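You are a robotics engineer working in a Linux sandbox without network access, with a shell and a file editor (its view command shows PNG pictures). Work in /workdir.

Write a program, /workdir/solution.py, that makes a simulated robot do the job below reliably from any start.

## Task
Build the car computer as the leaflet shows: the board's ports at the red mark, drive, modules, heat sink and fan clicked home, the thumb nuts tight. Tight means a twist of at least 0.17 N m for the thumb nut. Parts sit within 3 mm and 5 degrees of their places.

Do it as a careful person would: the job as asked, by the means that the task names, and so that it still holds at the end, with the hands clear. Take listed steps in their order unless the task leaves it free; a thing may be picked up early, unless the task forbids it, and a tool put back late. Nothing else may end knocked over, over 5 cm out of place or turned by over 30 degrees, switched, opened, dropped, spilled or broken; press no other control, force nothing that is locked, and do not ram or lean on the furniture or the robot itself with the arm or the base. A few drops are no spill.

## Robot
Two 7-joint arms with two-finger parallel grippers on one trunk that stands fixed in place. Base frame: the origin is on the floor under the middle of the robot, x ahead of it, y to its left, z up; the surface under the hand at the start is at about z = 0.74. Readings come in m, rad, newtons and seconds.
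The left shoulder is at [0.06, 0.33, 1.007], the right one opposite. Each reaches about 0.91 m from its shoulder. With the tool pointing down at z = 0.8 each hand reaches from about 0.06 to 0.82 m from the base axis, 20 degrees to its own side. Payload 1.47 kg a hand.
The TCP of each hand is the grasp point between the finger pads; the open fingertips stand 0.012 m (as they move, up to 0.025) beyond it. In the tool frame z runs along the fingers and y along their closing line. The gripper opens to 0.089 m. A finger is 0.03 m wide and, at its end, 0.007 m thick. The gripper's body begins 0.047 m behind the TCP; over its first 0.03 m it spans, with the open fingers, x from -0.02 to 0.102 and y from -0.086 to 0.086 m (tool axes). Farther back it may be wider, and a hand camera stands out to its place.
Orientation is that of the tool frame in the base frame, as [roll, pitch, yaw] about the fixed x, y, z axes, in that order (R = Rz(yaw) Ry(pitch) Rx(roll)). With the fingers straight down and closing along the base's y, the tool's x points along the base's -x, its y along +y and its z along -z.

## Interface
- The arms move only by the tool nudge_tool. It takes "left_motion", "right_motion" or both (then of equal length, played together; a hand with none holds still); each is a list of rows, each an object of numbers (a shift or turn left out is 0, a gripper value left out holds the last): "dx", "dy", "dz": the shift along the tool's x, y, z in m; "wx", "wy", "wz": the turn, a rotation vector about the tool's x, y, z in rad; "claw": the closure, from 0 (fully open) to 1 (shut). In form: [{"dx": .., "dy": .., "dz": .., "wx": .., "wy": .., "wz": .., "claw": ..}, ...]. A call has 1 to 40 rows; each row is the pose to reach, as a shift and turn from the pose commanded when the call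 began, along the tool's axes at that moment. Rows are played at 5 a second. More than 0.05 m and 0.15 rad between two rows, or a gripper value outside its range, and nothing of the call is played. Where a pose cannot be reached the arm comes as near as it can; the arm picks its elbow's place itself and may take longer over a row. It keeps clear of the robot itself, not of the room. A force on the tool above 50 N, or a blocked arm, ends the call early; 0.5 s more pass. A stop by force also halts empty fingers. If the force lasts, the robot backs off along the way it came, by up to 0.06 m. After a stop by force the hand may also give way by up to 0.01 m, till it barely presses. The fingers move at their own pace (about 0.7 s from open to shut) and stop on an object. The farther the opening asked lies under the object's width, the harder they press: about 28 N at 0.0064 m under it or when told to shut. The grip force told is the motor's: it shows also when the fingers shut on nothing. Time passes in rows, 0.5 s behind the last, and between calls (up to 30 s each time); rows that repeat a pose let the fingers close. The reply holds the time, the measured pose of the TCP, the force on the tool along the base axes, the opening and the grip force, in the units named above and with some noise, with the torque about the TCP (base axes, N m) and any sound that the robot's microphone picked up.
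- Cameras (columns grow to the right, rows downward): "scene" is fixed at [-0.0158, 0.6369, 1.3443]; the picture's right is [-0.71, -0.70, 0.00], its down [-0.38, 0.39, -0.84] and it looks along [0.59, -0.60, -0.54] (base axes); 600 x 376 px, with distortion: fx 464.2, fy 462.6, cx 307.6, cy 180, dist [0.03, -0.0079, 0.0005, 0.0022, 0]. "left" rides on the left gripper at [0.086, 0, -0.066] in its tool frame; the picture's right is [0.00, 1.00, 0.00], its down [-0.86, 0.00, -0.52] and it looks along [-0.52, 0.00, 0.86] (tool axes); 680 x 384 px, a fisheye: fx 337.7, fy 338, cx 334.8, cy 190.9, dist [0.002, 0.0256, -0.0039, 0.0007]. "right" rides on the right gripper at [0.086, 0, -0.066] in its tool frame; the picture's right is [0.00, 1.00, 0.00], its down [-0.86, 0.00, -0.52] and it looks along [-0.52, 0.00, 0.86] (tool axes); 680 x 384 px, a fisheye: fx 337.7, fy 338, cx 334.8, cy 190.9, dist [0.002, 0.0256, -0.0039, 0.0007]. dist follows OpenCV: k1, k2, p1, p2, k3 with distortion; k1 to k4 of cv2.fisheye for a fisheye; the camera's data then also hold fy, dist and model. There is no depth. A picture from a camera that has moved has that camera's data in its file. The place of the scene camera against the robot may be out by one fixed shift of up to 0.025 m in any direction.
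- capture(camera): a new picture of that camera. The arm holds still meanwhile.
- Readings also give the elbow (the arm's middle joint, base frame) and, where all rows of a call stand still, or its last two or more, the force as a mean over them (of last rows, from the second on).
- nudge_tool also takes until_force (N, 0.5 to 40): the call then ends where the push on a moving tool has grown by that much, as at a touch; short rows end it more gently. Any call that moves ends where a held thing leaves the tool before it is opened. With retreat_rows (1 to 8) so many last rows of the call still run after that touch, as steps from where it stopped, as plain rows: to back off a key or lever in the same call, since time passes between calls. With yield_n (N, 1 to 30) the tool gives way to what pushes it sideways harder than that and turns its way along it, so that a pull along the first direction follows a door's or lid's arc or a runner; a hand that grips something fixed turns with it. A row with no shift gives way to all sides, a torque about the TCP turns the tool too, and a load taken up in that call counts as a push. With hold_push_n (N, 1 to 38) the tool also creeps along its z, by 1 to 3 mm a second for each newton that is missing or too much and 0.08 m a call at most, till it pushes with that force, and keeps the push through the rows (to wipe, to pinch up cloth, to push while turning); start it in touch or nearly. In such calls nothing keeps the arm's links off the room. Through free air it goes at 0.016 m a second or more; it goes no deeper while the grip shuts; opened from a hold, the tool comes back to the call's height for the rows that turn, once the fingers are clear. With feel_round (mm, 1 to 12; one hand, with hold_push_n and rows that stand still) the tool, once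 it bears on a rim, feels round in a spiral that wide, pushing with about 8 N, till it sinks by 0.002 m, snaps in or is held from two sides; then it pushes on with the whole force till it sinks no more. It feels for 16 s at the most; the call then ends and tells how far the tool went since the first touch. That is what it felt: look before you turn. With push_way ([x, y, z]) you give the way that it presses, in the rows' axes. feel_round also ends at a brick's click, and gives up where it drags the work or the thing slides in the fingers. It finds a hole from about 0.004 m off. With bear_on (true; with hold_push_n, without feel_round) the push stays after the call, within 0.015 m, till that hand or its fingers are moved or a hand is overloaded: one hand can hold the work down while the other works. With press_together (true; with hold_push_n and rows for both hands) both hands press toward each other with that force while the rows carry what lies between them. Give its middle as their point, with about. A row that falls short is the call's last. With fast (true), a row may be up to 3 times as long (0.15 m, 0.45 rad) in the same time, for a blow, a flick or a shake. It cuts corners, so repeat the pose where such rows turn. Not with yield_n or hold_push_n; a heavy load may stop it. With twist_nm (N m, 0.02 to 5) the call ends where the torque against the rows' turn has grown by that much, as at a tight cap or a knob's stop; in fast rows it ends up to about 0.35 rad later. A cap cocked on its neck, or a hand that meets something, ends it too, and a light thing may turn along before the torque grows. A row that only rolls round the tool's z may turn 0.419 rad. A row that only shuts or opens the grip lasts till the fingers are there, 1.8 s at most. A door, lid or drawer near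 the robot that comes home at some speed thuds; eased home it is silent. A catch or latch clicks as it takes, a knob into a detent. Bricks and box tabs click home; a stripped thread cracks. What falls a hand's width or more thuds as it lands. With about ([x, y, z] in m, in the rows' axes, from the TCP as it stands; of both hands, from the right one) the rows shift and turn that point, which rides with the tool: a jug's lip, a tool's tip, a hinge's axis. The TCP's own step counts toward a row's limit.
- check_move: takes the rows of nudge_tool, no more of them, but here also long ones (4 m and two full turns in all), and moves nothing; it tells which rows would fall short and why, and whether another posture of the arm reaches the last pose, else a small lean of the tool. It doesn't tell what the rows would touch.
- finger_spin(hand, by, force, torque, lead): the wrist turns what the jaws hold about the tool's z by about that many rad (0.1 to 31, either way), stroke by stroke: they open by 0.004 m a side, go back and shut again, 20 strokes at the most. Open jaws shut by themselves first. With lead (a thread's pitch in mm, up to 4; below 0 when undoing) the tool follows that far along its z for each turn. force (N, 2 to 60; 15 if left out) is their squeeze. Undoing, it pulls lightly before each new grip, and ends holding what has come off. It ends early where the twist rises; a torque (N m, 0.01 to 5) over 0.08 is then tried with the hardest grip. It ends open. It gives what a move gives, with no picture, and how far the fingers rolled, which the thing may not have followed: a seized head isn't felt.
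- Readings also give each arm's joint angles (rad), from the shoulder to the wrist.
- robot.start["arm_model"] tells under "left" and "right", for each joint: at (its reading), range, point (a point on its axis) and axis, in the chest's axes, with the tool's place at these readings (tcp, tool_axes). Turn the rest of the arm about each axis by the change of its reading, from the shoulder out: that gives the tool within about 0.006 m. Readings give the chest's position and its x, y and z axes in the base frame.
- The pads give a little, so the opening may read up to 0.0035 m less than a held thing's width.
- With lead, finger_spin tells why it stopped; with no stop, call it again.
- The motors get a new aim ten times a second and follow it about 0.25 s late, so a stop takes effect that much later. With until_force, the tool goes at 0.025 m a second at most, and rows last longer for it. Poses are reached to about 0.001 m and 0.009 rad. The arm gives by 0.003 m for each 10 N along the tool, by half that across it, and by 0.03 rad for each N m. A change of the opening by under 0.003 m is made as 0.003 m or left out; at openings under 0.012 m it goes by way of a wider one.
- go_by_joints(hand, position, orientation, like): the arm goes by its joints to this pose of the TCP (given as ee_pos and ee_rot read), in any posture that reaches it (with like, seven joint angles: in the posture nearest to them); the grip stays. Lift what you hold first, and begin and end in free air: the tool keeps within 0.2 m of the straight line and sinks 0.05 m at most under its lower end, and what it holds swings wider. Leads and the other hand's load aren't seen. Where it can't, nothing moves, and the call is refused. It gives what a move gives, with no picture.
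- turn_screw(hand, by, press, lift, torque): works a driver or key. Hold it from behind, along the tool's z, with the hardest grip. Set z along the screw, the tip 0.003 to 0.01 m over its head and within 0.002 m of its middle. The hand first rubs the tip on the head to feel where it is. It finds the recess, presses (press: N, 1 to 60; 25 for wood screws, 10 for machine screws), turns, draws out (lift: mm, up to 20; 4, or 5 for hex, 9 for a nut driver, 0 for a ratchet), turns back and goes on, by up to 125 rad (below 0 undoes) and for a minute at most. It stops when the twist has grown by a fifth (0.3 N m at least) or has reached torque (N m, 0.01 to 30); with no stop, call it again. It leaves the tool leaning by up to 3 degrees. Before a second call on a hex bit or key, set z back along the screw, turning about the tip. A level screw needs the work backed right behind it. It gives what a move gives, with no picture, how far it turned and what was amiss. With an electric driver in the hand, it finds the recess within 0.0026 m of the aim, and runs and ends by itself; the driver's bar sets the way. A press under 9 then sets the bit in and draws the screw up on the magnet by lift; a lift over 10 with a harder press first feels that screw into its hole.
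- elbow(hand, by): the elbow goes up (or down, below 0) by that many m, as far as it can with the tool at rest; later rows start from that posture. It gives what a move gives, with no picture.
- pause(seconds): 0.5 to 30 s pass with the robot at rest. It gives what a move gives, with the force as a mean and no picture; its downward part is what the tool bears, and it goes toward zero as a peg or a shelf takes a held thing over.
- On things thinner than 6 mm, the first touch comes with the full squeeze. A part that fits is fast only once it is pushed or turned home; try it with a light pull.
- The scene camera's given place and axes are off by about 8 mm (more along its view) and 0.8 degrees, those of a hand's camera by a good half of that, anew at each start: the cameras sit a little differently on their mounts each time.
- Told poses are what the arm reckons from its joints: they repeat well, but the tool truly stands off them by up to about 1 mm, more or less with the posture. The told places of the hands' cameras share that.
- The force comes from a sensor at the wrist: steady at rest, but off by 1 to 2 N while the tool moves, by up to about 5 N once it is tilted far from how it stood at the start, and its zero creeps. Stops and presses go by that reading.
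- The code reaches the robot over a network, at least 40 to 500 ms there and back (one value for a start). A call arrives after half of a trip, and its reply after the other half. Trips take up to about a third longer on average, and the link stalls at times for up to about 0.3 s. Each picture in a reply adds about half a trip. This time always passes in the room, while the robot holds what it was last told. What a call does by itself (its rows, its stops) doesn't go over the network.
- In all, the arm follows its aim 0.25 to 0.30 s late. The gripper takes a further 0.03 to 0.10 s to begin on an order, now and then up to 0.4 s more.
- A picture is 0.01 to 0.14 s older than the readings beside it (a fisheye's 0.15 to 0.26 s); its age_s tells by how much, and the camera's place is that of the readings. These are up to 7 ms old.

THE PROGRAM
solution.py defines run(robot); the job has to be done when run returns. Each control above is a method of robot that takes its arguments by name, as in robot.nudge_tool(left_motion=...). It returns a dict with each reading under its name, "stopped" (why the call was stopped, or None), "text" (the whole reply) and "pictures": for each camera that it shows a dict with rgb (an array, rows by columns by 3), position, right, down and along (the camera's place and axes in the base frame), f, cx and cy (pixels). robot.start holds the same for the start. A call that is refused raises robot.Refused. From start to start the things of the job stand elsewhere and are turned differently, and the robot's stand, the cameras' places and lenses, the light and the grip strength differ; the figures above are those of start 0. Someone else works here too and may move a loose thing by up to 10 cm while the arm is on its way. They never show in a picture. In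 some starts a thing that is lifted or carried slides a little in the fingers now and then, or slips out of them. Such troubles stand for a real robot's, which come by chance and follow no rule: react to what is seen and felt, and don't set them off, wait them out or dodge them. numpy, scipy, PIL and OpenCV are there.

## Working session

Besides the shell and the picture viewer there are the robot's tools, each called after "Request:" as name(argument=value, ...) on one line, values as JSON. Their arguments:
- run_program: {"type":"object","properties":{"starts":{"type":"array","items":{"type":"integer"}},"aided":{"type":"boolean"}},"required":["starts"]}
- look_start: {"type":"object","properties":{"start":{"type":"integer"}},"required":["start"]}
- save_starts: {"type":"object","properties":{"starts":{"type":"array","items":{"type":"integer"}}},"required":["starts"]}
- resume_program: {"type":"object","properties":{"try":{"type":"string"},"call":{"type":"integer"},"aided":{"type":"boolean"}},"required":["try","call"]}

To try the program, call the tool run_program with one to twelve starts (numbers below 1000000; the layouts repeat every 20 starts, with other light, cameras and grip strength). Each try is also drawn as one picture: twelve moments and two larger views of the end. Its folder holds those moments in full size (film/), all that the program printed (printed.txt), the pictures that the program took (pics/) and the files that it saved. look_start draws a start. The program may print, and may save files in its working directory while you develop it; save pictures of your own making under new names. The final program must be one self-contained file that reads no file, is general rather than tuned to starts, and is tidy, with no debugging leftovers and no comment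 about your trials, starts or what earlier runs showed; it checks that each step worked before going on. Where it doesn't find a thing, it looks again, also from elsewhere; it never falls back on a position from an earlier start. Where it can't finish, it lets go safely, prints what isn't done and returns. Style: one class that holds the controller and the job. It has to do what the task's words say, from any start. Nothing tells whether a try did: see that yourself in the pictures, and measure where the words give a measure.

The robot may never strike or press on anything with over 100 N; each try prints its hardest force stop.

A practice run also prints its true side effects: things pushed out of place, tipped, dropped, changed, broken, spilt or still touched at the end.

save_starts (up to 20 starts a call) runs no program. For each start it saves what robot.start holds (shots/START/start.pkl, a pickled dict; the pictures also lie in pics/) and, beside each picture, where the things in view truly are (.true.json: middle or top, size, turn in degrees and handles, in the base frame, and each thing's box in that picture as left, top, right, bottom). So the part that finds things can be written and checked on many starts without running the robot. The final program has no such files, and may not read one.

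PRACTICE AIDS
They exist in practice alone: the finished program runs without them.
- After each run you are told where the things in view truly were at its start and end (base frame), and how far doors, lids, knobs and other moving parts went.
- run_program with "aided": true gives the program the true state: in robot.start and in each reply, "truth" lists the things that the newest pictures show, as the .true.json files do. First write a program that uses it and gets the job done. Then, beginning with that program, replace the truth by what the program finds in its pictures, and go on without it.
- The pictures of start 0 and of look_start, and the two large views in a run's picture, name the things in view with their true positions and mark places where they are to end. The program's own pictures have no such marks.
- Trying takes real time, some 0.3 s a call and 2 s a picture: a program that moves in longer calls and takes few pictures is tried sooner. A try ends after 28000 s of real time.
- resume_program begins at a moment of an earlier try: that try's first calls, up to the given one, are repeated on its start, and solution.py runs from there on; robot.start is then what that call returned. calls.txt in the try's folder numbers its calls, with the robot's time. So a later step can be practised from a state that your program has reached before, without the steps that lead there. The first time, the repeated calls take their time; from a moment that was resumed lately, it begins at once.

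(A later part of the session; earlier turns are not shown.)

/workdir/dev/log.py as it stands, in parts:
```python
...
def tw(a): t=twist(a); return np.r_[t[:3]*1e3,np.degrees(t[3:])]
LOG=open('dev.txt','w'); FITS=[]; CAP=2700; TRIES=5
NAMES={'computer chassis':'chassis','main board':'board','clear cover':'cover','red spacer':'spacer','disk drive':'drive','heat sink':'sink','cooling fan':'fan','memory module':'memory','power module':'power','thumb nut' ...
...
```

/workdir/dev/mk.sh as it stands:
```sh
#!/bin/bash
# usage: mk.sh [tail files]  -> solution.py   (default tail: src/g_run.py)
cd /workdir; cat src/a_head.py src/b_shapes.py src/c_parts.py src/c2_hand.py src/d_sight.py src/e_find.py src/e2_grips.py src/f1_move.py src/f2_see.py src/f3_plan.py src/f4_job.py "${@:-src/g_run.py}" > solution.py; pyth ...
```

```bash
cd /workdir && cat src/b_shapes.py src/d_sight.py src/e2_grips.py
```

```text
# ---------------------------------------------------------------- shapes

def box(colour, x0, x1, y0, y1, z0, z1):
    return [(colour, False, np.array([x0, y0, z0]) * MM, np.array([x1, y1, z1]) * MM)]


def rod(colour, x, y, radius, z0, z1):
    return [(colour, True, np.array([x - radius, y - radius, z0]) * MM, np.array([x + radius, y + radius, z1]) * MM)]


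def frame(colour, x0, x1, y0, y1, z0, z1, wall):
    return (box(colour, x0, x1, y0, y0 + wall, z0, z1) + box(colour, x0, x1, y1 - wall, y1, z0, z1)
            + box(colour, x0, x0 + wall, y0, y1, z0, z1) + box(colour, x1 - wall, x1, y0, y1, z0, z1))


def both_ways(solids):
    """The solids together with their copies turned by half a turn."""
    flip = np.array([-1, -1, 1])
    return solids + [(colour, is_round, np.minimum(low * flip, high * flip), np.maximum(low * flip, high * flip))
                     for colour, is_round, low, high in solids]


def make_shape(solids, spacing=2.5):
    """A union of boxes and upright rods, with points along their edges and the two faces that meet there."""
    rows, eye = [], np.eye(3)
    for index, (colour, is_round, low, high) in enumerate(solids):
        middle, half = (low + high) / 2, (high - low) / 2
        if colour is None:
            continue
        if is_round:
            for angle in np.arange(0, 2 * np.pi, min(0.4, spacing * MM / half[0])):
                out = np.array([np.cos(angle), np.sin(angle), 0.0])
                rows += [(index, *(middle + out * half[0] + s * half[2] * UP), *out, *(s * UP)) for s in (-1, 1)]
            for z in np.arange(low[2] + MM, high[2] - MM, spacing * MM):
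                rows += [(index, middle[0], middle[1], z, 0, 0, 0, 0, 0, s) for s in (-1, 1)]
            continue
        for k in range(3):
            count = int((2 * half[k] - 1.5 * MM) / (spacing * MM) + 0.7)
            steps = ((np.arange(count) + 0.5) / max(count, 1) * 2 - 1) * (half[k] - 0.75 * MM)
            for a, b in itertools.product((eye[k - 1], -eye[k - 1]), (eye[k - 2], -eye[k - 2])):
                rows += [(index, *(middle + (a + b) * half + step * eye[k]), *a, *b) for step in steps]
    rows = np.array(rows).reshape(-1, 10)
    colours, is_round, low, high = zip(*solids)
    first, last = np.min(low, axis=0), np.max(high, axis=0)
    return SimpleNamespace(colours=np.array([colour or "" for colour in colours]), round=np.array(is_round),
                           low=np.array(low), high=np.array(high), middle=(first + last) / 2,
                           half=(last - first) / 2, radius=np.linalg.norm(last - first) / 2,
                           owner=rows[:, 0].astype(int), points=rows[:, 1:4], face_a=rows[:, 4:7], face_b=rows[:, 7:])


def ray_depths(shape, origin, rays):
    """For each ray and solid, the distance at which the ray enters it, or infinity."""
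    slow = 1 / np.where(np.abs(rays) < 1e-9, 1e-9, rays)[:, None, :]
    near, far = (shape.low - origin) * slow, (shape.high - origin) * slow
    near, far = np.minimum(near, far), np.maximum(near, far)
    enter = np.maximum(np.maximum(near[..., 0], near[..., 1]), near[..., 2])
    leave = np.minimum(np.minimum(far[..., 0], far[..., 1]), far[..., 2])
    if shape.round.any():
        low, high = shape.low[shape.round], shape.high[shape.round]
        offset = (low + high)[:, :2] / 2 - origin[:2]
        flat = np.sum(rays[:, :2] ** 2, 1, keepdims=True) + 1e-12
        along = rays[:, :2] @ offset.T / flat
        square = along ** 2 - (np.sum(offset ** 2, 1) - ((high - low)[:, 0] / 2) ** 2) / flat
        chord = np.sqrt(np.maximum(square, 0))
        enter[:, shape.round] = np.maximum(enter[:, shape.round], along - chord)
        leave[:, shape.round] = np.minimum(leave[:, shape.round], along + chord)
    return np.where((enter < leave) & (enter > 0), enter, np.inf)


def clearance(shape, points):
    """Distance of each point from the shape; negative inside."""
    offset = np.abs(points[:, None, :] - (shape.low + shape.high) / 2)
    half = (shape.high - shape.low) / 2
    beyond = offset - half
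    radial = np.hypot(offset[..., 0], offset[..., 1]) - half[:, 0]
    beyond[..., 0] = np.where(shape.round, radial, beyond[..., 0])
    beyond[..., 1] = np.where(shape.round, -1.0, beyond[..., 1])
    return (np.linalg.norm(np.maximum(beyond, 0), axis=2) + np.minimum(beyond.max(2), 0)).min(1)


def distance_from(obstacles, points):
    """Distance of each point from the nearest of some shapes with their poses."""
    return np.min([clearance(shape, carry(invert(place), points)) for shape, place in obstacles], axis=0)


def gap(bodies, obstacles, enough):
    """The least distance between two lists of shapes with their poses, as far as it is less than enough."""
    least = enough
    for (shape, place), (other, at) in itertools.product(bodies, obstacles):
        relative = invert(at) @ place
        if np.linalg.norm(carry(relative, shape.middle) - other.middle) > shape.radius + other.radius + least:
            continue
        for solid, points in ((other, carry(relative, shape.points)), (shape, carry(invert(relative), other.points))):
            points = points[np.all(np.abs(points - solid.middle) < solid.half + max(least, 0), axis=1)]
            least = clearance(solid, points).min(initial=least)
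    return least


def contour(shape, origin):
    """The outline of each solid as seen from a point: edge points, directions, outward normals and solids."""
    points, a, b = shape.points.copy(), shape.face_a.copy(), shape.face_b
    tangents = np.cross(a, b)
    flank = ~a.any(1)
    if flank.any():
        radius = (shape.high - shape.low)[shape.owner[flank], :1] / 2
        toward = (origin - points[flank]) * [1, 1, 0]
        ratio = np.minimum(radius / (np.linalg.norm(toward, axis=1, keepdims=True) + 1e-9), 1)
        a[flank] = unit(toward) * ratio + np.cross(b[flank], unit(toward)) * np.sqrt(1 - ratio ** 2)
        points[flank] += a[flank] * radius
        tangents[flank] = UP
    sight = unit(origin - points)
    keep = np.where(flank, np.abs(sight[:, 2]) < 0.98, (np.sum(a * sight, 1) > 0) != (np.sum(b * sight, 1) > 0))
    keep &= np.abs(np.sum(tangents * sight, 1)) < 0.98
    outward = unit(np.cross(tangents, sight))
    outward *= np.sign(np.sum(outward * np.where(flank[:, None], a, a + b), 1))[:, None]
    return np.flatnonzero(keep), points[keep], tangents[keep], outward[keep]


# ---------------------------------------------------------------- fitting shapes to pictures

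# How each colour differs from what lies around it, in the logarithms of red, green and blue.
CONTRAST = dict(red=(1, -1, 0), green=(-1, 1, 0), blue=(-1, 0, 1), yellow=(0.3, 0.7, -1), grey=(-1.5, 0, 1.5),
                glass=(-2.5, 0, 2.5), black=(-0.3, -0.2, 0), white=(0.2, 0, 0.3), bright=(0.2, 0, 0.3),
                brown=(0, -1, 0), pale=(0, 1, 0))
CROSS = np.array([(0, 0), (1, 0), (-1, 0), (0, 1), (0, -1)]) * MM


def make_view(picture, tool, eye, opening):
    rgb = picture["rgb"].astype(np.float32)
    return SimpleNamespace(image=cv2.GaussianBlur(rgb, (0, 0), 0.6), tool=tool, eye=eye, opening=opening,
                           focal=np.array([picture["f"], picture["fy"]]), dist=np.array(picture["dist"]),
                           centre=np.array([picture["cx"], picture["cy"]]))


def hidden(blockers, origin, points):
    """Which points lie behind one of the blockers, given as shapes with their poses."""
    result = np.zeros(len(points), bool)
    for shape, place in blockers:
        back = invert(place)
        start = carry(back, origin)
        rays = carry(back, points) - start
        far, rays = np.linalg.norm(rays, axis=1), unit(rays)
        middle, radius = shape.middle - start, shape.radius
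        near = np.flatnonzero(middle @ middle - np.maximum(rays @ middle, 0) ** 2 < radius ** 2)
        result[near] |= ray_depths(shape, start, rays[near]).min(1) < far[near] - 1.5 * MM
    return result


def in_picture(view, pixels, border=4):
    return np.all((pixels > border) & (pixels < np.array(view.image.shape[1::-1]) - 1 - border), axis=-1)


def visible_edges(shape, place, view, blockers):
    """The points of the shape's outline that the view should show, and how their pixels move with them."""
    camera = camera_of(view)
    to_camera = invert(camera) @ place
    origin = invert(to_camera)[:3, 3]
    index, points, tangents, outward = contour(shape, origin)
    owner, far = shape.owner[index], np.linalg.norm(points - origin, axis=1)
    inner = ray_depths(shape, origin, unit(points - outward * 0.05 * MM - origin))
    outer = ray_depths(shape, origin, unit(points + outward * far[:, None] * 0.002 - origin))
    nearest = outer.min(1)
    behind = shape.colours[outer.argmin(1)]
    merged = np.isfinite(nearest) & ((behind == shape.colours[owner]) | (behind == ""))
    pixels = to_pixels(view, carry(to_camera, points))
    keep = (inner.min(1) > inner[np.arange(len(owner)), owner] - 0.1 * MM) & np.isfinite(inner.min(1))
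    keep &= ~merged & (nearest > far - 4 * MM) & in_picture(view, pixels)
    keep[keep] = ~hidden(blockers, camera[:3, 3], carry(place, points[keep]))
    points, pixels = points[keep], pixels[keep]
    slopes = (to_pixels(view, carry(to_camera, points[:, None] + 1e-5 * np.eye(3))) - pixels[:, None]) / 1e-5
    along = unit(np.einsum("nk,nkj->nj", tangents[keep], slopes))
    across = along[:, ::-1] * [1, -1]
    across *= np.sign(np.einsum("nk,nkj,nj->n", outward[keep], slopes, across))[:, None]
    return SimpleNamespace(owner=owner[keep], points=points, pixels=pixels, along=along, across=across,
                           slope=np.einsum("nkj,nj->nk", slopes, across), to_camera=to_camera)


def match_edges(shape, edges, view, reach):
    """For each outline point, how many pixels outward the best edge of the picture lies, and how clear it is."""
    steps = np.arange(-reach - 2, reach + 2.01, 0.5)
    grid = (edges.pixels[:, None, None] + edges.across[:, None, None] * steps[:, None, None]
            + edges.along[:, None, None] * np.array([-1.2, 0, 1.2])[:, None])
    profile = sample(view.image, grid).mean(2)
    steep = np.linalg.norm(profile[:, 2:] - profile[:, :-2], axis=2)
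    wanted = np.array([CONTRAST.get(colour, (0, 0, 0)) for colour in shape.colours])[edges.owner]
    fall = np.einsum("nsc,nc->ns", np.log((profile[:, :-6] + 8) / (profile[:, 6:] + 8)), wanted)
    right_way = np.where(wanted.any(1)[:, None], np.clip(fall / 0.15, 0, 1), 0.6)
    before, here, after = steep[:, 1:-3], steep[:, 2:-2], steep[:, 3:-1]
    clear = (here >= before) * (here > after) * right_way * np.clip((here - 2) / (here + 4), 0, 1)
    best = np.argmax(clear * np.exp(-0.5 * (steps[3:-3] / (0.6 * reach)) ** 2), axis=1)
    pick = np.arange(len(best)), best
    bend = np.minimum(before[pick] - 2 * here[pick] + after[pick], -1e-6)
    return steps[3:-3][best] + np.clip(0.25 * (before[pick] - after[pick]) / bend, -0.3, 0.3), clear[pick]


def leverage(edges, to_frame):
    """How the edge points move in the picture when the shape shifts and turns in a given frame."""
    slope = edges.slope @ to_frame[:3, :3].T
    return np.c_[slope, np.cross(carry(to_frame, edges.points), slope)]


def fit(shape, place, views, spread, reaches=(6, 4, 3, 2, 2), blockers=(), expected=None, calibrate=False):
    """Move a shape till its outline lies on the edges of the pictures.

    spread says how far it may be from the expected pose, along and about its own axes. Each view may be
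    a little off its told pose. With calibrate the camera's mount is fitted too, with the fingers' help.
    """
    expected = place if expected is None else expected
    eye, count = views[0].eye, len(views)
    spreads = np.r_[spread, MOUNT_SPREAD if calibrate else np.full(6, 1e-8), np.tile(VIEW_SPREAD, count)]
    if count == 1:
        spreads[12:] = 1e-8
    errors = np.zeros((count, 6))
    for reach in reaches:
        slopes, gaps, clarity = [np.zeros((0, len(spreads)))], [[]], [[]]
        for k, view in enumerate(views):
            error = view.tool @ pose(errors[k, :3], errors[k, 3:]) @ invert(view.tool)
            terms = [(shape, error @ place, [(gripper_shape(view.opening), view.tool), *blockers])]
            for body, at, others in terms + calibrate * [(finger_shape(view.opening), view.tool, [])]:
                edges = visible_edges(body, at, view, others)
                gap, clear = match_edges(body, edges, view, reach)
                slope = np.zeros((len(gap), len(spreads)))
                slope[:, 6:12] = -leverage(edges, edges.to_camera)
                if body is shape:
                    slope[:, :6] = leverage(edges, np.eye(4))
                    slope[:, 12 + 6 * k:18 + 6 * k] = leverage(edges, invert(view.tool) @ at)
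                slopes, gaps, clarity = slopes + [slope], gaps + [gap], clarity + [clear]
        slope, gap, clear = np.vstack(slopes) * spreads, np.concatenate(gaps), np.concatenate(clarity)
        pull = np.r_[twist(invert(place) @ expected), calibrate * twist(invert(eye.mount) @ MOUNT), -errors.ravel()]
        step = np.zeros(len(spreads))
        for width in (0.6 * reach, 0.4 * reach, 0.3 * reach, 0.25 * reach):
            weight = 2 * clear / (1 + ((slope @ step - gap) / width) ** 2)
            firmness = slope.T @ (slope * weight[:, None]) + np.eye(len(spreads))
            step = np.linalg.solve(firmness, slope.T @ (weight * gap) + pull / spreads)
        agree = (np.abs(slope @ step - gap) < 1.0) * np.clip(clear / 0.4, 0, 1)
        step *= spreads
        place, errors = place @ pose(step[:3], step[3:6]), errors + step[12:].reshape(count, 6)
        if calibrate:
            eye.mount = eye.mount @ pose(step[6:9], step[9:12])
    doubt = (np.sqrt(np.diag(np.linalg.inv(firmness))) * spreads)[:6]
    return SimpleNamespace(pose=place, match=agree.sum() / (len(agree) + 5), count=len(agree), doubt=doubt)


def fit_mount(shape, places, views):
    """Fit a camera's mount on a shape on the table, from several guesses; give the best match, the pose and the mount."""
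    eye, best = views[0].eye, (0, None, MOUNT)
    for place, aside in itertools.product(places, 7 * CROSS):
        if best[0] < 0.8:
            eye.mount = MOUNT @ shift(*aside)
            result = fit(shape, place, views, [0.01, 0.01, 0.01, 0.002, 0.002, 0.05],
                         (30, 30, 20, 20, 14, 10, 6, 4, 3, 2, 2), calibrate=True)
            best = (result.match, result.pose, eye.mount) if result.match > best[0] else best
    return best


def fit_near(shape, place, view, blockers):
    """Fit a level thing in one close picture; its height is held at first, and neighbouring edges get their chance."""
    level, free = [0.003, 0.003, 0.00003, 0.0002, 0.0002, 0.02], [0.002, 0.002, 0.0007, 0.002, 0.002, 0.02]
    first = fit(shape, place, [view], level, (14, 10, 8, 6, 4), blockers).pose
    starts = [first] + [fit(shape, first @ shift(*2 * aside), [view], level, (6, 4), blockers, place).pose for aside in CROSS[1:]]
    return max((fit(shape, start, [view], free, (3, 2, 2), blockers) for start in starts), key=lambda result: result.match)


def fins_along_y(place, views):
    """The heat sink's pose, turned so that its fins run along its y axis."""
    steps = np.arange(-0.016, 0.016, 0.0005)
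    points = carry(place, np.dstack(np.broadcast_arrays(steps[:, None], steps, 0.017)))
    tops = np.log([sample(view.image, project(view, points)).sum(2) + 20 for view in views])
    ripple_x, ripple_y = (np.abs(np.diff(tops.mean(axis), axis=1)).sum() for axis in (2, 1))
    return place if ripple_x > ripple_y else place @ spin(z=np.pi / 2)


def contacts_down(place, views):
    """The memory's pose, turned so that its own z axis begins at the edge that shows the gold of the contacts."""
    strip = np.linspace([0, -30, 1.8], [0, 30, 1.8], 40) * MM
    return max(place, place @ shift(z=0.0342) @ spin(x=np.pi), key=lambda at: from_above(views, ["contacts"], carry(at, strip)).sum())


# ---------------------------------------------------------------- ways to hold the parts

# Pairs of faces for the fingers: how much worse they are than the best, their middle (x, y), the axis across them,
# their distance, half their breadth, and the heights between which the pads may lie (for top and bottom, along x).
FACES = dict(
    chassis=[(0, x, 0, 1, 62, 14, 10.7, 15.7) for x in (-29, 29)]
    + [(7, x, y, axis, 5.8, 0.5, 62, 87) for x, y in POSTS for axis in (0, 1)],
    drive=[(0, 0, 0, 1, 54, 38, 1, 10), (2, 0, 0, 0, 78, 26, 1, 10)],
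    board=[(0, 0, 46, 1, 18, 28, 7.8, 18), (1, 0, 46, 0, 57.6, 9, 3, 18), (2, -18, 3, 0, 52, 26, 2.6, 6.7),
           (1, -5, -44, 1, 16, 25, 2.6, 8.8), (1, 36, 0, 0, 10, 37, 2.6, 8.8)],
    power=[(0, 0, 0, 1, 10, 22, 8.8, 28), (3, 0, 0, 0, 44, 4, 1, 28), (3, 0, 0, 0, 44, 4, 9, 32),
           (4, 0, 0, 2, 33, 1, -22, 22)],
    memory=[(0, 0, 0, 0, 3.6, 30, 10, 25), (3, 0, 0, 1, 68, 2, 10, 30), (3, 0, 0, 1, 68, 2, 2, 30),
            (4, 0, 0, 2, 30, 30, -2, 2)],
    sink=[(0, 0, 0, 0, 46, 22, 6, 18), (1, 0, 0, 1, 46, 22, 6, 18)],
    fan=[(0, 0, 0, 0, 40, 20, 4.5, 12)],
    spacer=[(0, 0, 0, 1, 14, 0.5, 18, 42), (1.5, 0, 0, 1, 14, 0.5, 1, 41), (3, 0, 0, 2, 42, 4, -6, 6)],
    cover=[(0, 0, 0, 1, 12, 23, 6, 22), (1, 0, 0, 0, 48, 6, 6, 22)],
    nut=[(0, 0, 0, 1, 25, 0.5, 4, 15), (3, 0, 0, 2, 15, 4, -6, 6)])
FACE_AXES = spin(z=np.pi / 2), np.eye(4), pose(turn=np.eye(3)[:, [1, 2, 0]])
SYMMETRY = dict(chassis=1, drive=1, board=1, power=2, memory=2, sink=2, fan=4, spacer=12, cover=2, nut=12)
LEANS = np.arange(-15, 17) * np.pi / 16


def alike(kind, place):
    """All the poses in which a thing looks as it does in this one."""
    if kind in ROUND and 0.05 < tilt(place) < 3.1:
        place = place @ spin(z=np.arctan2(-place[2, 0], place[2, 1]))
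    ends = [place] + [place @ shift(z=0.042) @ spin(x=np.pi)] * (kind == "spacer")
    return [end @ spin(z=2 * np.pi * k / SYMMETRY[kind]) for end in ends for k in range(SYMMETRY[kind])]


def slant(tool):
    """How far the fingers are from pointing down."""
    return np.pi - tilt(tool)


@functools.lru_cache(maxsize=4096)
def lay_pads(face, yaw, lean, aside, floors):
    """The tool's pose on a pair of faces, as deep as the floors allow; these are planes in the thing's frame."""
    cost, x, y, axis, width, breadth, low, high = face
    centre = shift(x * MM, y * MM, width / 2 * MM * (axis == 2)) @ FACE_AXES[axis] @ shift(z=(low + high) / 2 * MM)
    turn, half, steps = fingers_down(yaw, lean), (high - low) / 2 * MM, np.linspace(-1, 1, 7)
    spots = np.array([(a * breadth * MM, 0, b * half) for a in steps for b in steps]) @ turn[:3, :3]
    sideways = np.arange(-14, 15, 2) if lean and not aside else aside
    tips = np.stack(np.meshgrid(sideways, 0, np.arange(-12, 25, 0.2)), -1).reshape(-1, 3) * MM
    inside = np.minimum(tips[:, 2:] - spots[:, 2], 0.015 - np.abs(tips[:, :1] - spots[:, 0]))
    corners = carry(turn, tips[:, None] + np.array(list(itertools.product((-15, 15), (-width / 2 - 8, width / 2 + 8), [0]))) * MM)
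    floors = np.array(floors)
    free = np.all(carry(centre, corners) @ floors[:, :3].T >= floors[:, 3], axis=(1, 2))
    free &= (corners[..., 2].min(1) > -half - 1e-6) | (abs(lean) > 1.6)
    best = np.argmax(free * (1 + np.clip(inside, 0, 0.008).mean(1) - 0.01 * np.abs(tips).sum(1)))
    depth = inside[best].max() * free[best]
    return dict(hold=centre @ turn @ shift(*tips[best] - tip_length(width * MM) * UP), width=width * MM, middle=centre[:3, 3],
                depth=depth, cost=cost + 0.1 * abs(aside) + 6 * max(1 - depth / 0.01, 0) ** 2)


def grips(kind, place, goals, slants, tight=False):
    """The ways to take a thing so that it can be held at some of the goals, with the fingers slanting no more than given.

    In a tight spot, or if it is very flat, the fingers may also take it with less of their pads.
    """
    def floor(at, spare):
        return (*at[2, :3].round(3), round(lowest(SHAPES[kind], at) - at[2, 3] + spare * MM, 4))

    tight = tight or carry(place, SHAPES[kind].middle)[2] - lowest(SHAPES[kind], place) < 0.003
    spares, asides, least = ((0, 2.6, 5, 8.4), (0, -10, 10), 1.5 * MM) if tight else ((0.8, 2.6), (0,), 2.4 * MM)
    found, starts = [], alike(kind, place)
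    for face in FACES[kind]:
        yaws = (0, np.pi) if SYMMETRY[kind] == 1 or face[3] == 2 else (0,)
        for yaw, lean in itertools.product(yaws, LEANS if face[3] < 2 else (0, np.pi / 2)):
            turn = FACE_AXES[face[3]] @ fingers_down(yaw, lean)
            ends = [goal for goal in goals if slant(goal @ turn) < slants[1] and abs(goal[2] @ turn[:, 1]) < 0.2]
            ends.sort(key=lambda goal: round(slant(goal @ turn), 1))
            for start, aside in itertools.product(starts if ends else (), asides):
                depth = np.inf
                for spare in spares if slant(start @ turn) < slants[0] else ():
                    floors = floor(start, spare), floor(ends[0], min(spare, 2.6))
                    grip = SimpleNamespace(**lay_pads(face, yaw, lean, aside, floors), start=start, ends=ends)
                    if least < grip.depth < depth:
                        grip.cost += 8 * slant(ends[0] @ turn) * (slants[1] < 1)
                        found.append(grip)
                        depth = grip.depth
    return found


def strain(arm, tool):
    """How awkward a pose is for the arm."""
    across = max(-arm.side * tool[1, 3], 0)
    stretch = max(0.03 - spare_reach(arm, tool), 0)
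    cramp = max(0.26 - carry(tool, -0.247 * UP)[0], 0)
    return 100 * stretch + 30 * cramp + 4 * across + 1.5 * (wrist_roll(arm, tool) / np.pi) ** 4 + 2 * slant(tool) ** 2
```

```bash
cd /workdir && sed -i 's/CAP=2700; TRIES=5/CAP=3300; TRIES=8/' dev/log.py && dev/mk.sh dev/log.py && rm -rf old/src_run026 && cp -r src old/src_run026 && df -h /workdir | tail -1
```

```text
/dev/vda        252G  5.3G   76G   7% /
```

Request:
run_program(starts=[120,122,123,125,126,127,129,131,132,133,134,138], aided=false)

```text
start 120: the program ran to its end; ended at 1839 s after 757 calls; force stops 0; side effects: none; picture: runs/026_start120/film.png
truly, at the start (base frame, m): computer chassis middle [0.633, 0.064, 0.784], turned 172.0 degrees; main board middle [0.662, 0.382, 0.766], turned 155.0 degrees; clear cover middle [0.658, -0.142, 0.768], turned 108.0 degrees; red spacer middle [0.53, -0.097, 0.769], turned -90.0 degrees; red spacer middle [0.535, -0.171, 0.769], turned -103.0 degrees; red spacer middle [0.53, -0.201, 0.769], turned -90.0 degrees; red spacer middle [0.399, -0.31, 0.761], turned -142.0 degrees; disk drive middle [0.525, 0.433, 0.753], turned 118.0 degrees; heat sink middle [0.494, 0.34, 0.757], turned -92.0 degrees; cooling fan middle [0.49, 0.26, 0.754], turned -92.0 degrees; memory module middle [0.641, 0.269, 0.763], turned -92.0 degrees; power module middle [0.564, 0.267, 0.764], turned -92.0 degrees; thumb nut middle [0.472, -0.097, 0.755], turned -90.0 degrees; thumb nut middle [0.472, -0.149, 0.755], turned -90.0 degrees; thumb nut middle [0.45, -0.211, 0.755], turned -146.0 degrees; thumb nut middle [0.517, -0.309, 0.747], turned -94.0 degrees
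truly, at the end (base frame, m): computer chassis middle [0.633, 0.064, 0.784], turned 172.0 degrees; main board middle [0.632, 0.065, 0.778], turned 172.0 degrees; clear cover middle [0.633, 0.064, 0.824], turned 172.0 degrees; red spacer middle [0.695, 0.102, 0.792], turned -45.0 degrees; red spacer middle [0.682, 0.011, 0.792], turned -60.0 degrees; red spacer middle [0.571, 0.027, 0.792], turned -117.0 degrees; heat sink middle [0.649, 0.059, 0.782], turned 172.0 degrees; cooling fan middle [0.649, 0.059, 0.794], turned -98.0 degrees; memory module middle [0.597, 0.07, 0.786], turned 172.0 degrees; power module middle [0.643, 0.108, 0.787], turned -9.0 degrees; thumb nut middle [0.695, 0.101, 0.824], turned -73.0 degrees; thumb nut middle [0.681, 0.01, 0.824], turned -127.0 degrees; thumb nut middle [0.584, 0.118, 0.824], turned 173.0 degrees; thumb nut middle [0.571, 0.027, 0.824], turned 177.0 degrees; large parts board middle [0.569, 0.347, 0.748], turned -92.0 degrees; spacer board middle [0.57, -0.175, 0.748], turned -90.0 degrees
The computer is built.

start 122: the program ran to its end; ended at 1796 s after 767 calls; force stops 0; side effects: none; picture: runs/026_start122/film.png
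truly, at the start (base frame, m): computer chassis middle [0.451, 0.075, 0.784], turned 99.0 degrees; main board middle [0.61, 0.385, 0.762], turned 109.0 degrees; clear cover middle [0.536, -0.114, 0.765], turned -170.0 degrees; red spacer middle [0.43, -0.097, 0.769], turned -90.0 degrees; red spacer middle [0.43, -0.149, 0.769], turned -90.0 degrees; red spacer middle [0.43, -0.201, 0.769], turned -90.0 degrees; red spacer middle [0.509, -0.231, 0.769], turned -52.0 degrees; disk drive middle [0.43, 0.453, 0.753], turned -112.0 degrees; heat sink middle [0.455, 0.321, 0.757], turned -104.0 degrees; cooling fan middle [0.414, 0.244, 0.754], turned -87.0 degrees; memory module middle [0.563, 0.266, 0.763], turned -87.0 degrees; power module middle [0.487, 0.257, 0.764], turned -87.0 degrees; thumb nut middle [0.372, -0.097, 0.755], turned -90.0 degrees; thumb nut middle [0.346, -0.144, 0.755], turned 17.0 degrees; thumb nut middle [0.372, -0.201, 0.755], turned -90.0 degrees; thumb nut middle [0.299, -0.211, 0.747], turned -32.0 degrees
truly, at the end (base frame, m): computer chassis middle [0.45, 0.075, 0.784], turned 98.0 degrees; main board middle [0.45, 0.076, 0.778], turned 98.0 degrees; clear cover middle [0.451, 0.075, 0.824], turned -81.0 degrees; red spacer middle [0.504, 0.026, 0.792], turned -79.0 degrees; red spacer middle [0.413, 0.013, 0.792], turned -69.0 degrees; red spacer middle [0.488, 0.137, 0.792], turned -69.0 degrees; red spacer middle [0.397, 0.123, 0.792], turned 37.0 degrees; heat sink middle [0.449, 0.057, 0.782], turned -82.0 degrees; cooling fan middle [0.449, 0.057, 0.794], turned -82.0 degrees; memory module middle [0.444, 0.111, 0.786], turned -81.0 degrees; power module middle [0.494, 0.077, 0.787], turned -82.0 degrees; thumb nut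 middle [0.504, 0.026, 0.824], turned -175.0 degrees; thumb nut middle [0.413, 0.013, 0.824], turned -3.0 degrees; thumb nut middle [0.488, 0.137, 0.824], turned -95.0 degrees; thumb nut middle [0.397, 0.124, 0.824], turned 13.0 degrees; large parts board middle [0.485, 0.337, 0.748], turned -87.0 degrees
The computer is built.

start 123: the program ran to its end; ended at 1817 s after 839 calls; force stops 0; side effects: none; picture: runs/026_start123/film.png
truly, at the start (base frame, m): computer chassis middle [0.65, 0.045, 0.784], turned 9.0 degrees; main board middle [0.732, 0.382, 0.766], turned -83.0 degrees; clear cover middle [0.709, -0.133, 0.767], turned -3.0 degrees; red spacer middle [0.581, -0.104, 0.769], turned -90.0 degrees; red spacer middle [0.581, -0.156, 0.769], turned -90.0 degrees; red spacer middle [0.57, -0.196, 0.769], turned 146.0 degrees; red spacer middle [0.473, -0.187, 0.761], turned -100.0 degrees; disk drive middle [0.555, 0.457, 0.753], turned 149.0 degrees; heat sink middle [0.555, 0.328, 0.757], turned -84.0 degrees; cooling fan middle [0.563, 0.249, 0.754], turned -84.0 degrees; memory module middle [0.71, 0.278, 0.763], turned -84.0 degrees; power module middle [0.608, 0.31, 0.753], turned -108.0 degrees; thumb nut middle [0.521, -0.09, 0.755], turned 25.0 degrees; thumb nut middle [0.523, -0.156, 0.755], turned -90.0 degrees; thumb nut middle [0.541, -0.26, 0.755], turned -104.0 degrees; thumb nut middle [0.448, -0.298, 0.747], turned 115.0 degrees
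truly, at the end (base frame, m): computer chassis middle [0.648, 0.046, 0.784], turned 9.0 degrees; main board middle [0.648, 0.046, 0.778], turned 9.0 degrees; clear cover middle [0.649, 0.045, 0.824], turned 9.0 degrees; red spacer middle [0.6, -0.008, 0.792], turned -89.0 degrees; red spacer middle [0.586, 0.083, 0.792], turned -75.0 degrees; red spacer middle [0.712, 0.009, 0.792], turned 130.0 degrees; red spacer middle [0.697, 0.1, 0.792], turned -44.0 degrees; heat sink middle [0.629, 0.046, 0.782], turned -171.0 degrees; cooling fan middle [0.629, 0.046, 0.794], turned -81.0 degrees; memory module middle [0.683, 0.052, 0.786], turned -170.0 degrees; power module middle [0.65, 0.002, 0.787], turned -171.0 degrees; thumb nut middle [0.6, -0.009, 0.824], turned 9.0 degrees; thumb nut middle [0.586, 0.082, 0.824], turned -111.0 degrees; thumb nut middle [0.711, 0.009, 0.824], turned -87.0 degrees; thumb nut middle [0.697, 0.1, 0.824], turned 113.0 degrees
The computer is built.

start 125: the program ran to its end; ended at 1890 s after 769 calls; force stops 0; side effects: none; picture: runs/026_start125/film.png
truly, at the start (base frame, m): computer chassis middle [0.532, 0.073, 0.784], turned 78.0 degrees; main board middle [0.633, 0.391, 0.766], turned -94.0 degrees; clear cover middle [0.662, -0.154, 0.768], turned 85.0 degrees; red spacer middle [0.516, -0.076, 0.769], turned 127.0 degrees; red spacer middle [0.568, -0.155, 0.769], turned 28.0 degrees; red spacer middle [0.53, -0.201, 0.769], turned -90.0 degrees; red spacer middle [0.554, -0.238, 0.769], turned -165.0 degrees; disk drive middle [0.501, 0.438, 0.753], turned -94.0 degrees; heat sink middle [0.494, 0.34, 0.757], turned -94.0 degrees; cooling fan middle [0.489, 0.26, 0.754], turned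 -94.0 degrees; memory module middle [0.64, 0.265, 0.763], turned -94.0 degrees; power module middle [0.563, 0.265, 0.764], turned -94.0 degrees; thumb nut middle [0.445, -0.068, 0.755], turned 118.0 degrees; thumb nut middle [0.472, -0.149, 0.755], turned -90.0 degrees; thumb nut middle [0.387, -0.225, 0.747], turned 64.0 degrees; thumb nut middle [0.409, -0.307, 0.747], turned -62.0 degrees
truly, at the end (base frame, m): computer chassis middle [0.532, 0.073, 0.784], turned 78.0 degrees; main board middle [0.531, 0.073, 0.778], turned 78.0 degrees; clear cover middle [0.531, 0.073, 0.824], turned 78.0 degrees; red spacer middle [0.565, 0.008, 0.792], turned 154.0 degrees; red spacer middle [0.476, 0.027, 0.792], turned 69.0 degrees; red spacer middle [0.588, 0.118, 0.792], turned -64.0 degrees; heat sink middle [0.524, 0.056, 0.782], turned -102.0 degrees; cooling fan middle [0.524, 0.056, 0.794], turned -101.0 degrees; memory module middle [0.538, 0.109, 0.786], turned -102.0 degrees; power module middle [0.573, 0.06, 0.787], turned -102.0 degrees; thumb nut middle [0.565, 0.009, 0.824], turned 95.0 degrees; thumb nut middle [0.475, 0.027, 0.824], turned -106.0 degrees; thumb nut middle [0.588, 0.118, 0.824], turned 81.0 degrees; thumb nut middle [0.498, 0.137, 0.824], turned -51.0 degrees; large parts board middle [0.57, 0.345, 0.748], turned -94.0 degrees; spacer board middle [0.57, -0.175, 0.748], turned -90.0 degrees
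The computer is built.

start 126: the program ran to its end; ended at 2100 s after 1006 calls; force stops 0; side effects: none; picture: runs/026_start126/film.png
truly, at the start (base frame, m): computer chassis middle [0.697, 0.066, 0.784], turned 112.0 degrees; main board middle [0.737, 0.422, 0.766], turned -72.0 degrees; clear cover middle [0.735, -0.175, 0.768], turned -90.0 degrees; red spacer middle [0.637, -0.168, 0.769], turned -24.0 degrees; red spacer middle [0.672, -0.083, 0.769], turned -62.0 degrees; red spacer middle [0.609, -0.086, 0.769], turned -96.0 degrees; red spacer middle [0.499, -0.19, 0.761], turned -39.0 degrees; disk drive middle [0.614, 0.437, 0.753], turned -83.0 degrees; heat sink middle [0.601, 0.34, 0.757], turned -89.0 degrees; cooling fan middle [0.602, 0.26, 0.754], turned -89.0 degrees; memory module middle [0.752, 0.278, 0.763], turned -89.0 degrees; power module middle [0.675, 0.272, 0.764], turned -89.0 degrees; thumb nut middle [0.556, -0.066, 0.755], turned 92.0 degrees; thumb nut middle [0.556, -0.15, 0.755], turned -107.0 degrees; thumb nut middle [0.497, -0.286, 0.747], turned 174.0 degrees; thumb nut middle [0.573, -0.293, 0.751], turned 12.0 degrees
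truly, at the end (base frame, m): computer chassis middle [0.695, 0.062, 0.784], turned 113.0 degrees; main board middle [0.694, 0.063, 0.778], turned 113.0 degrees; clear cover middle [0.696, 0.062, 0.824], turned -67.0 degrees; red spacer middle [0.717, 0.132, 0.792], turned 0.0 degrees; red spacer middle [0.675, -0.007, 0.792], turned -49.0 degrees; red spacer middle [0.76, 0.028, 0.792], turned -101.0 degrees; red spacer middle [0.631, 0.097, 0.792], turned -64.0 degrees; heat sink middle [0.698, 0.045, 0.782], turned -67.0 degrees; cooling fan middle [0.698, 0.045, 0.794], turned -157.0 degrees; memory module middle [0.68, 0.096, 0.786], turned -67.0 degrees; power module middle [0.737, 0.075, 0.787], turned -67.0 degrees; thumb nut middle [0.674, -0.007, 0.824], turned 21.0 degrees; thumb nut middle [0.759, 0.028, 0.824], turned -134.0 degrees; thumb nut middle [0.716, 0.132, 0.824], turned -128.0 degrees; thumb nut middle [0.631, 0.096, 0.824], turned -55.0 degrees
The computer is built.

start 127: the program ran to its end; ended at 2264 s after 904 calls; force stops 0; side effects: none; picture: runs/026_start127/film.png
truly, at the start (base frame, m): computer chassis middle [0.498, 0.073, 0.784], turned -8.0 degrees; main board middle [0.657, 0.419, 0.763], turned 130.0 degrees; clear cover middle [0.586, -0.164, 0.768], turned -84.0 degrees; red spacer middle [0.518, -0.039, 0.746], turned -171.0 degrees; red spacer middle [0.501, -0.178, 0.769], turned 89.0 degrees; red spacer middle [0.463, -0.042, 0.746], turned -173.0 degrees; red spacer middle [0.601, -0.295, 0.746], turned -173.0 degrees; disk drive middle [0.458, 0.421, 0.753], turned -90.0 degrees; heat sink middle [0.459, 0.323, 0.757], turned -90.0 degrees; cooling fan middle [0.459, 0.243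, 0.754], turned -90.0 degrees; memory module middle [0.609, 0.259, 0.763], turned -90.0 degrees; power module middle [0.532, 0.254, 0.764], turned -90.0 degrees; thumb nut middle [0.415, -0.105, 0.755], turned -84.0 degrees; thumb nut middle [0.421, -0.157, 0.755], turned -84.0 degrees; thumb nut middle [0.427, -0.208, 0.755], turned -84.0 degrees; thumb nut middle [0.352, -0.235, 0.747], turned 93.0 degrees
truly, at the end (base frame, m): computer chassis middle [0.498, 0.072, 0.784], turned -8.0 degrees; main board middle [0.497, 0.073, 0.778], turned -8.0 degrees; clear cover middle [0.499, 0.073, 0.824], turned 172.0 degrees; red spacer middle [0.449, 0.126, 0.792], turned 178.0 degrees; red spacer middle [0.436, 0.035, 0.792], turned 122.0 degrees; red spacer middle [0.547, 0.019, 0.792], turned 121.0 degrees; heat sink middle [0.48, 0.079, 0.782], turned 172.0 degrees; cooling fan middle [0.48, 0.079, 0.794], turned -98.0 degrees; memory module middle [0.533, 0.068, 0.786], turned 172.0 degrees; power module middle [0.486, 0.03, 0.787], turned -7.0 degrees; thumb nut middle [0.436, 0.035, 0.824], turned -75.0 degrees; thumb nut middle [0.449, 0.126, 0.824], turned -60.0 degrees; thumb nut middle [0.547, 0.019, 0.824], turned -112.0 degrees; thumb nut middle [0.56, 0.11, 0.824], turned 138.0 degrees; large parts board middle [0.533, 0.334, 0.748], turned -90.0 degrees; spacer board middle [0.522, -0.171, 0.748], turned -84.0 degrees
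The computer is built.

start 129: the program ran to its end; ended at 1816 s after 791 calls; force stops 0; side effects: none; picture: runs/026_start129/film.png
truly, at the start (base frame, m): computer chassis middle [0.634, -0.033, 0.784], turned -84.0 degrees; main board middle [0.74, 0.276, 0.766], turned -76.0 degrees; clear cover middle [0.697, -0.243, 0.768], turned -121.0 degrees; red spacer middle [0.586, -0.176, 0.769], turned -126.0 degrees; red spacer middle [0.577, -0.229, 0.769], turned 132.0 degrees; red spacer middle [0.584, -0.3, 0.769], turned -92.0 degrees; red spacer middle [0.579, -0.413, 0.746], turned 178.0 degrees; disk drive middle [0.561, 0.332, 0.753], turned -93.0 degrees; heat sink middle [0.556, 0.234, 0.757], turned -93.0 degrees; cooling fan middle [0.552, 0.154, 0.754], turned -93.0 degrees; memory module middle [0.702, 0.161, 0.763], turned -93.0 degrees; power module middle [0.625, 0.16, 0.764], turned -93.0 degrees; thumb nut middle [0.51, -0.175, 0.755], turned -173.0 degrees; thumb nut middle [0.505, -0.278, 0.755], turned -2.0 degrees; thumb nut middle [0.437, -0.289, 0.747], turned -49.0 degrees; thumb nut middle [0.457, -0.359, 0.747], turned -149.0 degrees
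truly, at the end (base frame, m): computer chassis middle [0.631, -0.031, 0.784], turned -83.0 degrees; main board middle [0.63, -0.03, 0.778], turned -83.0 degrees; clear cover middle [0.631, -0.03, 0.824], turned -83.0 degrees; red spacer middle [0.579, 0.02, 0.792], turned -118.0 degrees; red spacer middle [0.67, 0.031, 0.792], turned 148.0 degrees; red spacer middle [0.593, -0.091, 0.792], turned -79.0 degrees; red spacer middle [0.684, -0.08, 0.792], turned -171.0 degrees; heat sink middle [0.631, -0.012, 0.782], turned -83.0 degrees; cooling fan middle [0.631, -0.012, 0.794], turned -83.0 degrees; memory module middle [0.635, -0.066, 0.786], turned -83.0 degrees; power module middle [0.586, -0.03, 0.787], turned -82.0 degrees; thumb nut middle [0.579, 0.019, 0.824], turned 176.0 degrees; thumb nut middle [0.67, 0.031, 0.824], turned 4.0 degrees; thumb nut middle [0.593, -0.092, 0.824], turned -99.0 degrees; thumb nut middle [0.684, -0.08, 0.824], turned -130.0 degrees; spacer board middle [0.625, -0.275, 0.748], turned -92.0 degrees
The computer is built.

start 131: the program ran to its end; ended at 1703 s after 717 calls; force stops 0; side effects: none; picture: runs/026_start131/film.png
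truly, at the start (base frame, m): computer chassis middle [0.535, 0.065, 0.784], turned 110.0 degrees; main board middle [0.573, 0.373, 0.767], turned -91.0 degrees; clear cover middle [0.532, -0.144, 0.768], turned -167.0 degrees; red spacer middle [0.431, -0.098, 0.769], turned -90.0 degrees; red spacer middle [0.431, -0.15, 0.769], turned -90.0 degrees; red spacer middle [0.418, -0.181, 0.769], turned -143.0 degrees; red spacer middle [0.309, -0.231, 0.761], turned 74.0 degrees; disk drive middle [0.446, 0.442, 0.753], turned -111.0 degrees; heat sink middle [0.395, 0.325, 0.757], turned -90.0 degrees; cooling fan middle [0.395, 0.245, 0.754], turned -90.0 degrees; memory module middle [0.545, 0.26, 0.763], turned -90.0 degrees; power module middle [0.468, 0.255, 0.764], turned -90.0 degrees; thumb nut middle [0.372, -0.077, 0.755], turned 157.0 degrees; thumb nut middle [0.373, -0.15, 0.755], turned -90.0 degrees; thumb nut middle [0.422, -0.227, 0.755], turned 148.0 degrees; thumb nut middle [0.292, -0.288, 0.747], turned -43.0 degrees
truly, at the end (base frame, m): computer chassis middle [0.535, 0.065, 0.784], turned 109.0 degrees; main board middle [0.534, 0.065, 0.778], turned 109.0 degrees; clear cover middle [0.535, 0.064, 0.824], turned -71.0 degrees; red spacer middle [0.597, 0.027, 0.792], turned -89.0 degrees; red spacer middle [0.511, -0.003, 0.792], turned -95.0 degrees; red spacer middle [0.473, 0.102, 0.792], turned 52.0 degrees; heat sink middle [0.537, 0.047, 0.782], turned -70.0 degrees; cooling fan middle [0.537, 0.047, 0.794], turned -160.0 degrees; memory module middle [0.522, 0.099, 0.786], turned -70.0 degrees; power module middle [0.577, 0.075, 0.787], turned -70.0 degrees; thumb nut middle [0.597, 0.027, 0.824], turned 120.0 degrees; thumb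 nut middle [0.51, -0.003, 0.824], turned -106.0 degrees; thumb nut middle [0.473, 0.102, 0.824], turned -28.0 degrees; large parts board middle [0.47, 0.335, 0.748], turned -90.0 degrees; spacer board middle [0.471, -0.176, 0.748], turned -90.0 degrees
The computer is built.

start 132: the program ran to its end; ended at 1649 s after 711 calls; force stops 0; side effects: none; picture: runs/026_start132/film.png
truly, at the start (base frame, m): computer chassis middle [0.43, 0.026, 0.784], turned -9.0 degrees; main board middle [0.551, 0.358, 0.766], turned -66.0 degrees; clear cover middle [0.566, -0.222, 0.768], turned -88.0 degrees; red spacer middle [0.47, -0.154, 0.769], turned -163.0 degrees; red spacer middle [0.443, -0.187, 0.769], turned -92.0 degrees; red spacer middle [0.441, -0.239, 0.769], turned -92.0 degrees; red spacer middle [0.548, -0.316, 0.769], turned -13.0 degrees; disk drive middle [0.395, 0.373, 0.753], turned -90.0 degrees; heat sink middle [0.395, 0.275, 0.757], turned -90.0 degrees; cooling fan middle [0.395, 0.195, 0.754], turned -90.0 degrees; memory module middle [0.545, 0.21, 0.763], turned -90.0 degrees; power module middle [0.451, 0.225, 0.764], turned 92.0 degrees; thumb nut middle [0.387, -0.133, 0.755], turned -92.0 degrees; thumb nut middle [0.385, -0.185, 0.755], turned -92.0 degrees; thumb nut middle [0.366, -0.244, 0.755], turned -66.0 degrees; thumb nut middle [0.31, -0.329, 0.747], turned 68.0 degrees
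truly, at the end (base frame, m): computer chassis middle [0.43, 0.026, 0.784], turned -9.0 degrees; main board middle [0.429, 0.027, 0.778], turned -9.0 degrees; clear cover middle [0.43, 0.026, 0.824], turned 171.0 degrees; red spacer middle [0.368, -0.01, 0.792], turned -140.0 degrees; red spacer middle [0.382, 0.08, 0.792], turned -67.0 degrees; red spacer middle [0.479, -0.028, 0.792], turned -123.0 degrees; red spacer middle [0.493, 0.063, 0.792], turned 38.0 degrees; heat sink middle [0.412, 0.032, 0.782], turned 171.0 degrees; cooling fan middle [0.412, 0.032, 0.794], turned -99.0 degrees; memory module middle [0.465, 0.021, 0.786], turned 171.0 degrees; power module middle [0.418, -0.016, 0.787], turned 170.0 degrees; thumb nut middle [0.367, -0.011, 0.824], turned -166.0 degrees; thumb nut middle [0.382, 0.08, 0.824], turned -89.0 degrees; thumb nut middle [0.478, -0.028, 0.824], turned -88.0 degrees; thumb nut middle [0.492, 0.063, 0.824], turned 96.0 degrees; spacer board middle [0.482, -0.215, 0.748], turned -92.0 degrees
The computer is built.

start 133: the program ran to its end; ended at 1971 s after 874 calls; force stops 0; side effects: none; picture: runs/026_start133/film.png
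truly, at the start (base frame, m): computer chassis middle [0.505, 0.039, 0.784], turned -168.0 degrees; main board middle [0.592, 0.355, 0.766], turned -35.0 degrees; clear cover middle [0.622, -0.218, 0.768], turned -86.0 degrees; red spacer middle [0.575, -0.121, 0.769], turned 166.0 degrees; red spacer middle [0.526, -0.206, 0.769], turned 77.0 degrees; red spacer middle [0.514, -0.237, 0.769], turned 54.0 degrees; red spacer middle [0.456, -0.28, 0.769], turned -138.0 degrees; disk drive middle [0.443, 0.38, 0.753], turned -91.0 degrees; heat sink middle [0.44, 0.282, 0.757], turned -91.0 degrees; cooling fan middle [0.467, 0.203, 0.754], turned -160.0 degrees; memory module middle [0.589, 0.214, 0.763], turned -91.0 degrees; power module middle [0.512, 0.21, 0.764], turned -91.0 degrees; thumb nut middle [0.401, -0.117, 0.755], turned 38.0 degrees; thumb nut middle [0.376, -0.187, 0.752], turned 90.0 degrees; thumb nut middle [0.344, -0.237, 0.747], turned 66.0 degrees; thumb nut middle [0.333, -0.356, 0.747], turned -42.0 degrees
truly, at the end (base frame, m): computer chassis middle [0.505, 0.039, 0.784], turned -168.0 degrees; main board middle [0.504, 0.04, 0.778], turned -168.0 degrees; clear cover middle [0.505, 0.039, 0.824], turned -168.0 degrees; red spacer middle [0.551, 0.096, 0.792], turned -176.0 degrees; red spacer middle [0.57, 0.006, 0.792], turned 66.0 degrees; red spacer middle [0.441, 0.073, 0.792], turned 53.0 degrees; red spacer middle [0.46, -0.017, 0.792], turned -96.0 degrees; heat sink middle [0.522, 0.04, 0.782], turned -168.0 degrees; cooling fan middle [0.522, 0.04, 0.794], turned -168.0 degrees; memory module middle [0.469, 0.032, 0.786], turned -168.0 degrees; power module middle [0.5, 0.084, 0.787], turned 12.0 degrees; thumb nut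 middle [0.551, 0.095, 0.824], turned 41.0 degrees; thumb nut middle [0.46, -0.018, 0.824], turned -159.0 degrees; thumb nut middle [0.569, 0.005, 0.824], turned 62.0 degrees; thumb nut middle [0.441, 0.073, 0.824], turned -5.0 degrees; spacer board middle [0.52, -0.225, 0.748], turned -90.0 degrees
The computer is built.

start 134: the program ran to its end; ended at 2068 s after 924 calls; force stops 0; side effects: none; picture: runs/026_start134/film.png
truly, at the start (base frame, m): computer chassis middle [0.652, 0.019, 0.784], turned -95.0 degrees; main board middle [0.718, 0.372, 0.766], turned 144.0 degrees; clear cover middle [0.697, -0.188, 0.768], turned -10.0 degrees; red spacer middle [0.569, -0.088, 0.746], turned -16.0 degrees; red spacer middle [0.58, -0.199, 0.769], turned -90.0 degrees; red spacer middle [0.57, -0.232, 0.769], turned 29.0 degrees; red spacer middle [0.46, -0.314, 0.746], turned -77.0 degrees; disk drive middle [0.545, 0.373, 0.753], turned -90.0 degrees; heat sink middle [0.545, 0.275, 0.757], turned -90.0 degrees; cooling fan middle [0.545, 0.195, 0.754], turned -90.0 degrees; memory module middle [0.695, 0.21, 0.763], turned -90.0 degrees; power module middle [0.625, 0.255, 0.753], turned -18.0 degrees; thumb nut middle [0.481, -0.129, 0.75], turned 161.0 degrees; thumb nut middle [0.522, -0.199, 0.755], turned -90.0 degrees; thumb nut middle [0.546, -0.28, 0.755], turned -178.0 degrees; thumb nut middle [0.446, -0.275, 0.747], turned -97.0 degrees
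truly, at the end (base frame, m): computer chassis middle [0.652, 0.019, 0.784], turned -94.0 degrees; main board middle [0.652, 0.019, 0.778], turned -94.0 degrees; clear cover middle [0.652, 0.018, 0.824], turned 86.0 degrees; red spacer middle [0.603, -0.033, 0.792], turned 8.0 degrees; red spacer middle [0.611, 0.079, 0.792], turned -136.0 degrees; red spacer middle [0.703, 0.071, 0.792], turned 51.0 degrees; red spacer middle [0.694, -0.04, 0.792], turned -2.0 degrees; heat sink middle [0.656, 0.037, 0.782], turned -94.0 degrees; cooling fan middle [0.656, 0.037, 0.794], turned -94.0 degrees; memory module middle [0.649, -0.017, 0.786], turned -95.0 degrees; power module middle [0.608, 0.027, 0.787], turned -95.0 degrees; thumb nut middle [0.703, 0.071, 0.824], turned 164.0 degrees; thumb nut middle [0.611, 0.078, 0.824], turned -119.0 degrees; thumb nut middle [0.602, -0.033, 0.824], turned -175.0 degrees; thumb nut middle [0.694, -0.04, 0.824], turned -112.0 degrees; spacer board middle [0.62, -0.225, 0.748], turned -90.0 degrees
The computer is built.

start 138: the program ran to its end; ended at 2156 s after 1048 calls; force stops 0; side effects: none; picture: runs/026_start138/film.png
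truly, at the start (base frame, m): computer chassis middle [0.6, 0.082, 0.784], turned -83.0 degrees; main board middle [0.615, 0.447, 0.764], turned -8.0 degrees; clear cover middle [0.594, -0.126, 0.767], turned -7.0 degrees; red spacer middle [0.483, -0.071, 0.769], turned -173.0 degrees; red spacer middle [0.463, -0.108, 0.769], turned -148.0 degrees; red spacer middle [0.487, -0.162, 0.769], turned 66.0 degrees; red spacer middle [0.371, -0.258, 0.761], turned 11.0 degrees; disk drive middle [0.464, 0.427, 0.753], turned -178.0 degrees; heat sink middle [0.442, 0.333, 0.757], turned -89.0 degrees; cooling fan middle [0.443, 0.253, 0.754], turned -89.0 degrees; memory module middle [0.593, 0.27, 0.763], turned -89.0 degrees; power module middle [0.516, 0.264, 0.764], turned -89.0 degrees; thumb nut middle [0.422, -0.097, 0.755], turned -90.0 degrees; thumb nut middle [0.422, -0.149, 0.755], turned -90.0 degrees; thumb nut middle [0.493, -0.24, 0.755], turned 28.0 degrees; thumb nut middle [0.355, -0.305, 0.747], turned -115.0 degrees
truly, at the end (base frame, m): computer chassis middle [0.599, 0.082, 0.784], turned -83.0 degrees; main board middle [0.598, 0.082, 0.778], turned -83.0 degrees; clear cover middle [0.6, 0.082, 0.824], turned 97.0 degrees; red spacer middle [0.547, 0.131, 0.792], turned -137.0 degrees; red spacer middle [0.638, 0.143, 0.792], turned -110.0 degrees; red spacer middle [0.561, 0.021, 0.792], turned 105.0 degrees; red spacer middle [0.653, 0.032, 0.792], turned 3.0 degrees; heat sink middle [0.599, 0.101, 0.782], turned -82.0 degrees; cooling fan middle [0.599, 0.101, 0.794], turned -82.0 degrees; memory module middle [0.603, 0.047, 0.786], turned -83.0 degrees; power module middle [0.554, 0.082, 0.787], turned -82.0 degrees; thumb nut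 middle [0.546, 0.131, 0.824], turned -99.0 degrees; thumb nut middle [0.637, 0.143, 0.824], turned -92.0 degrees; thumb nut middle [0.561, 0.02, 0.824], turned 10.0 degrees; thumb nut middle [0.652, 0.032, 0.824], turned -100.0 degrees; large parts board middle [0.517, 0.344, 0.748], turned -89.0 degrees
The computer is built.
```

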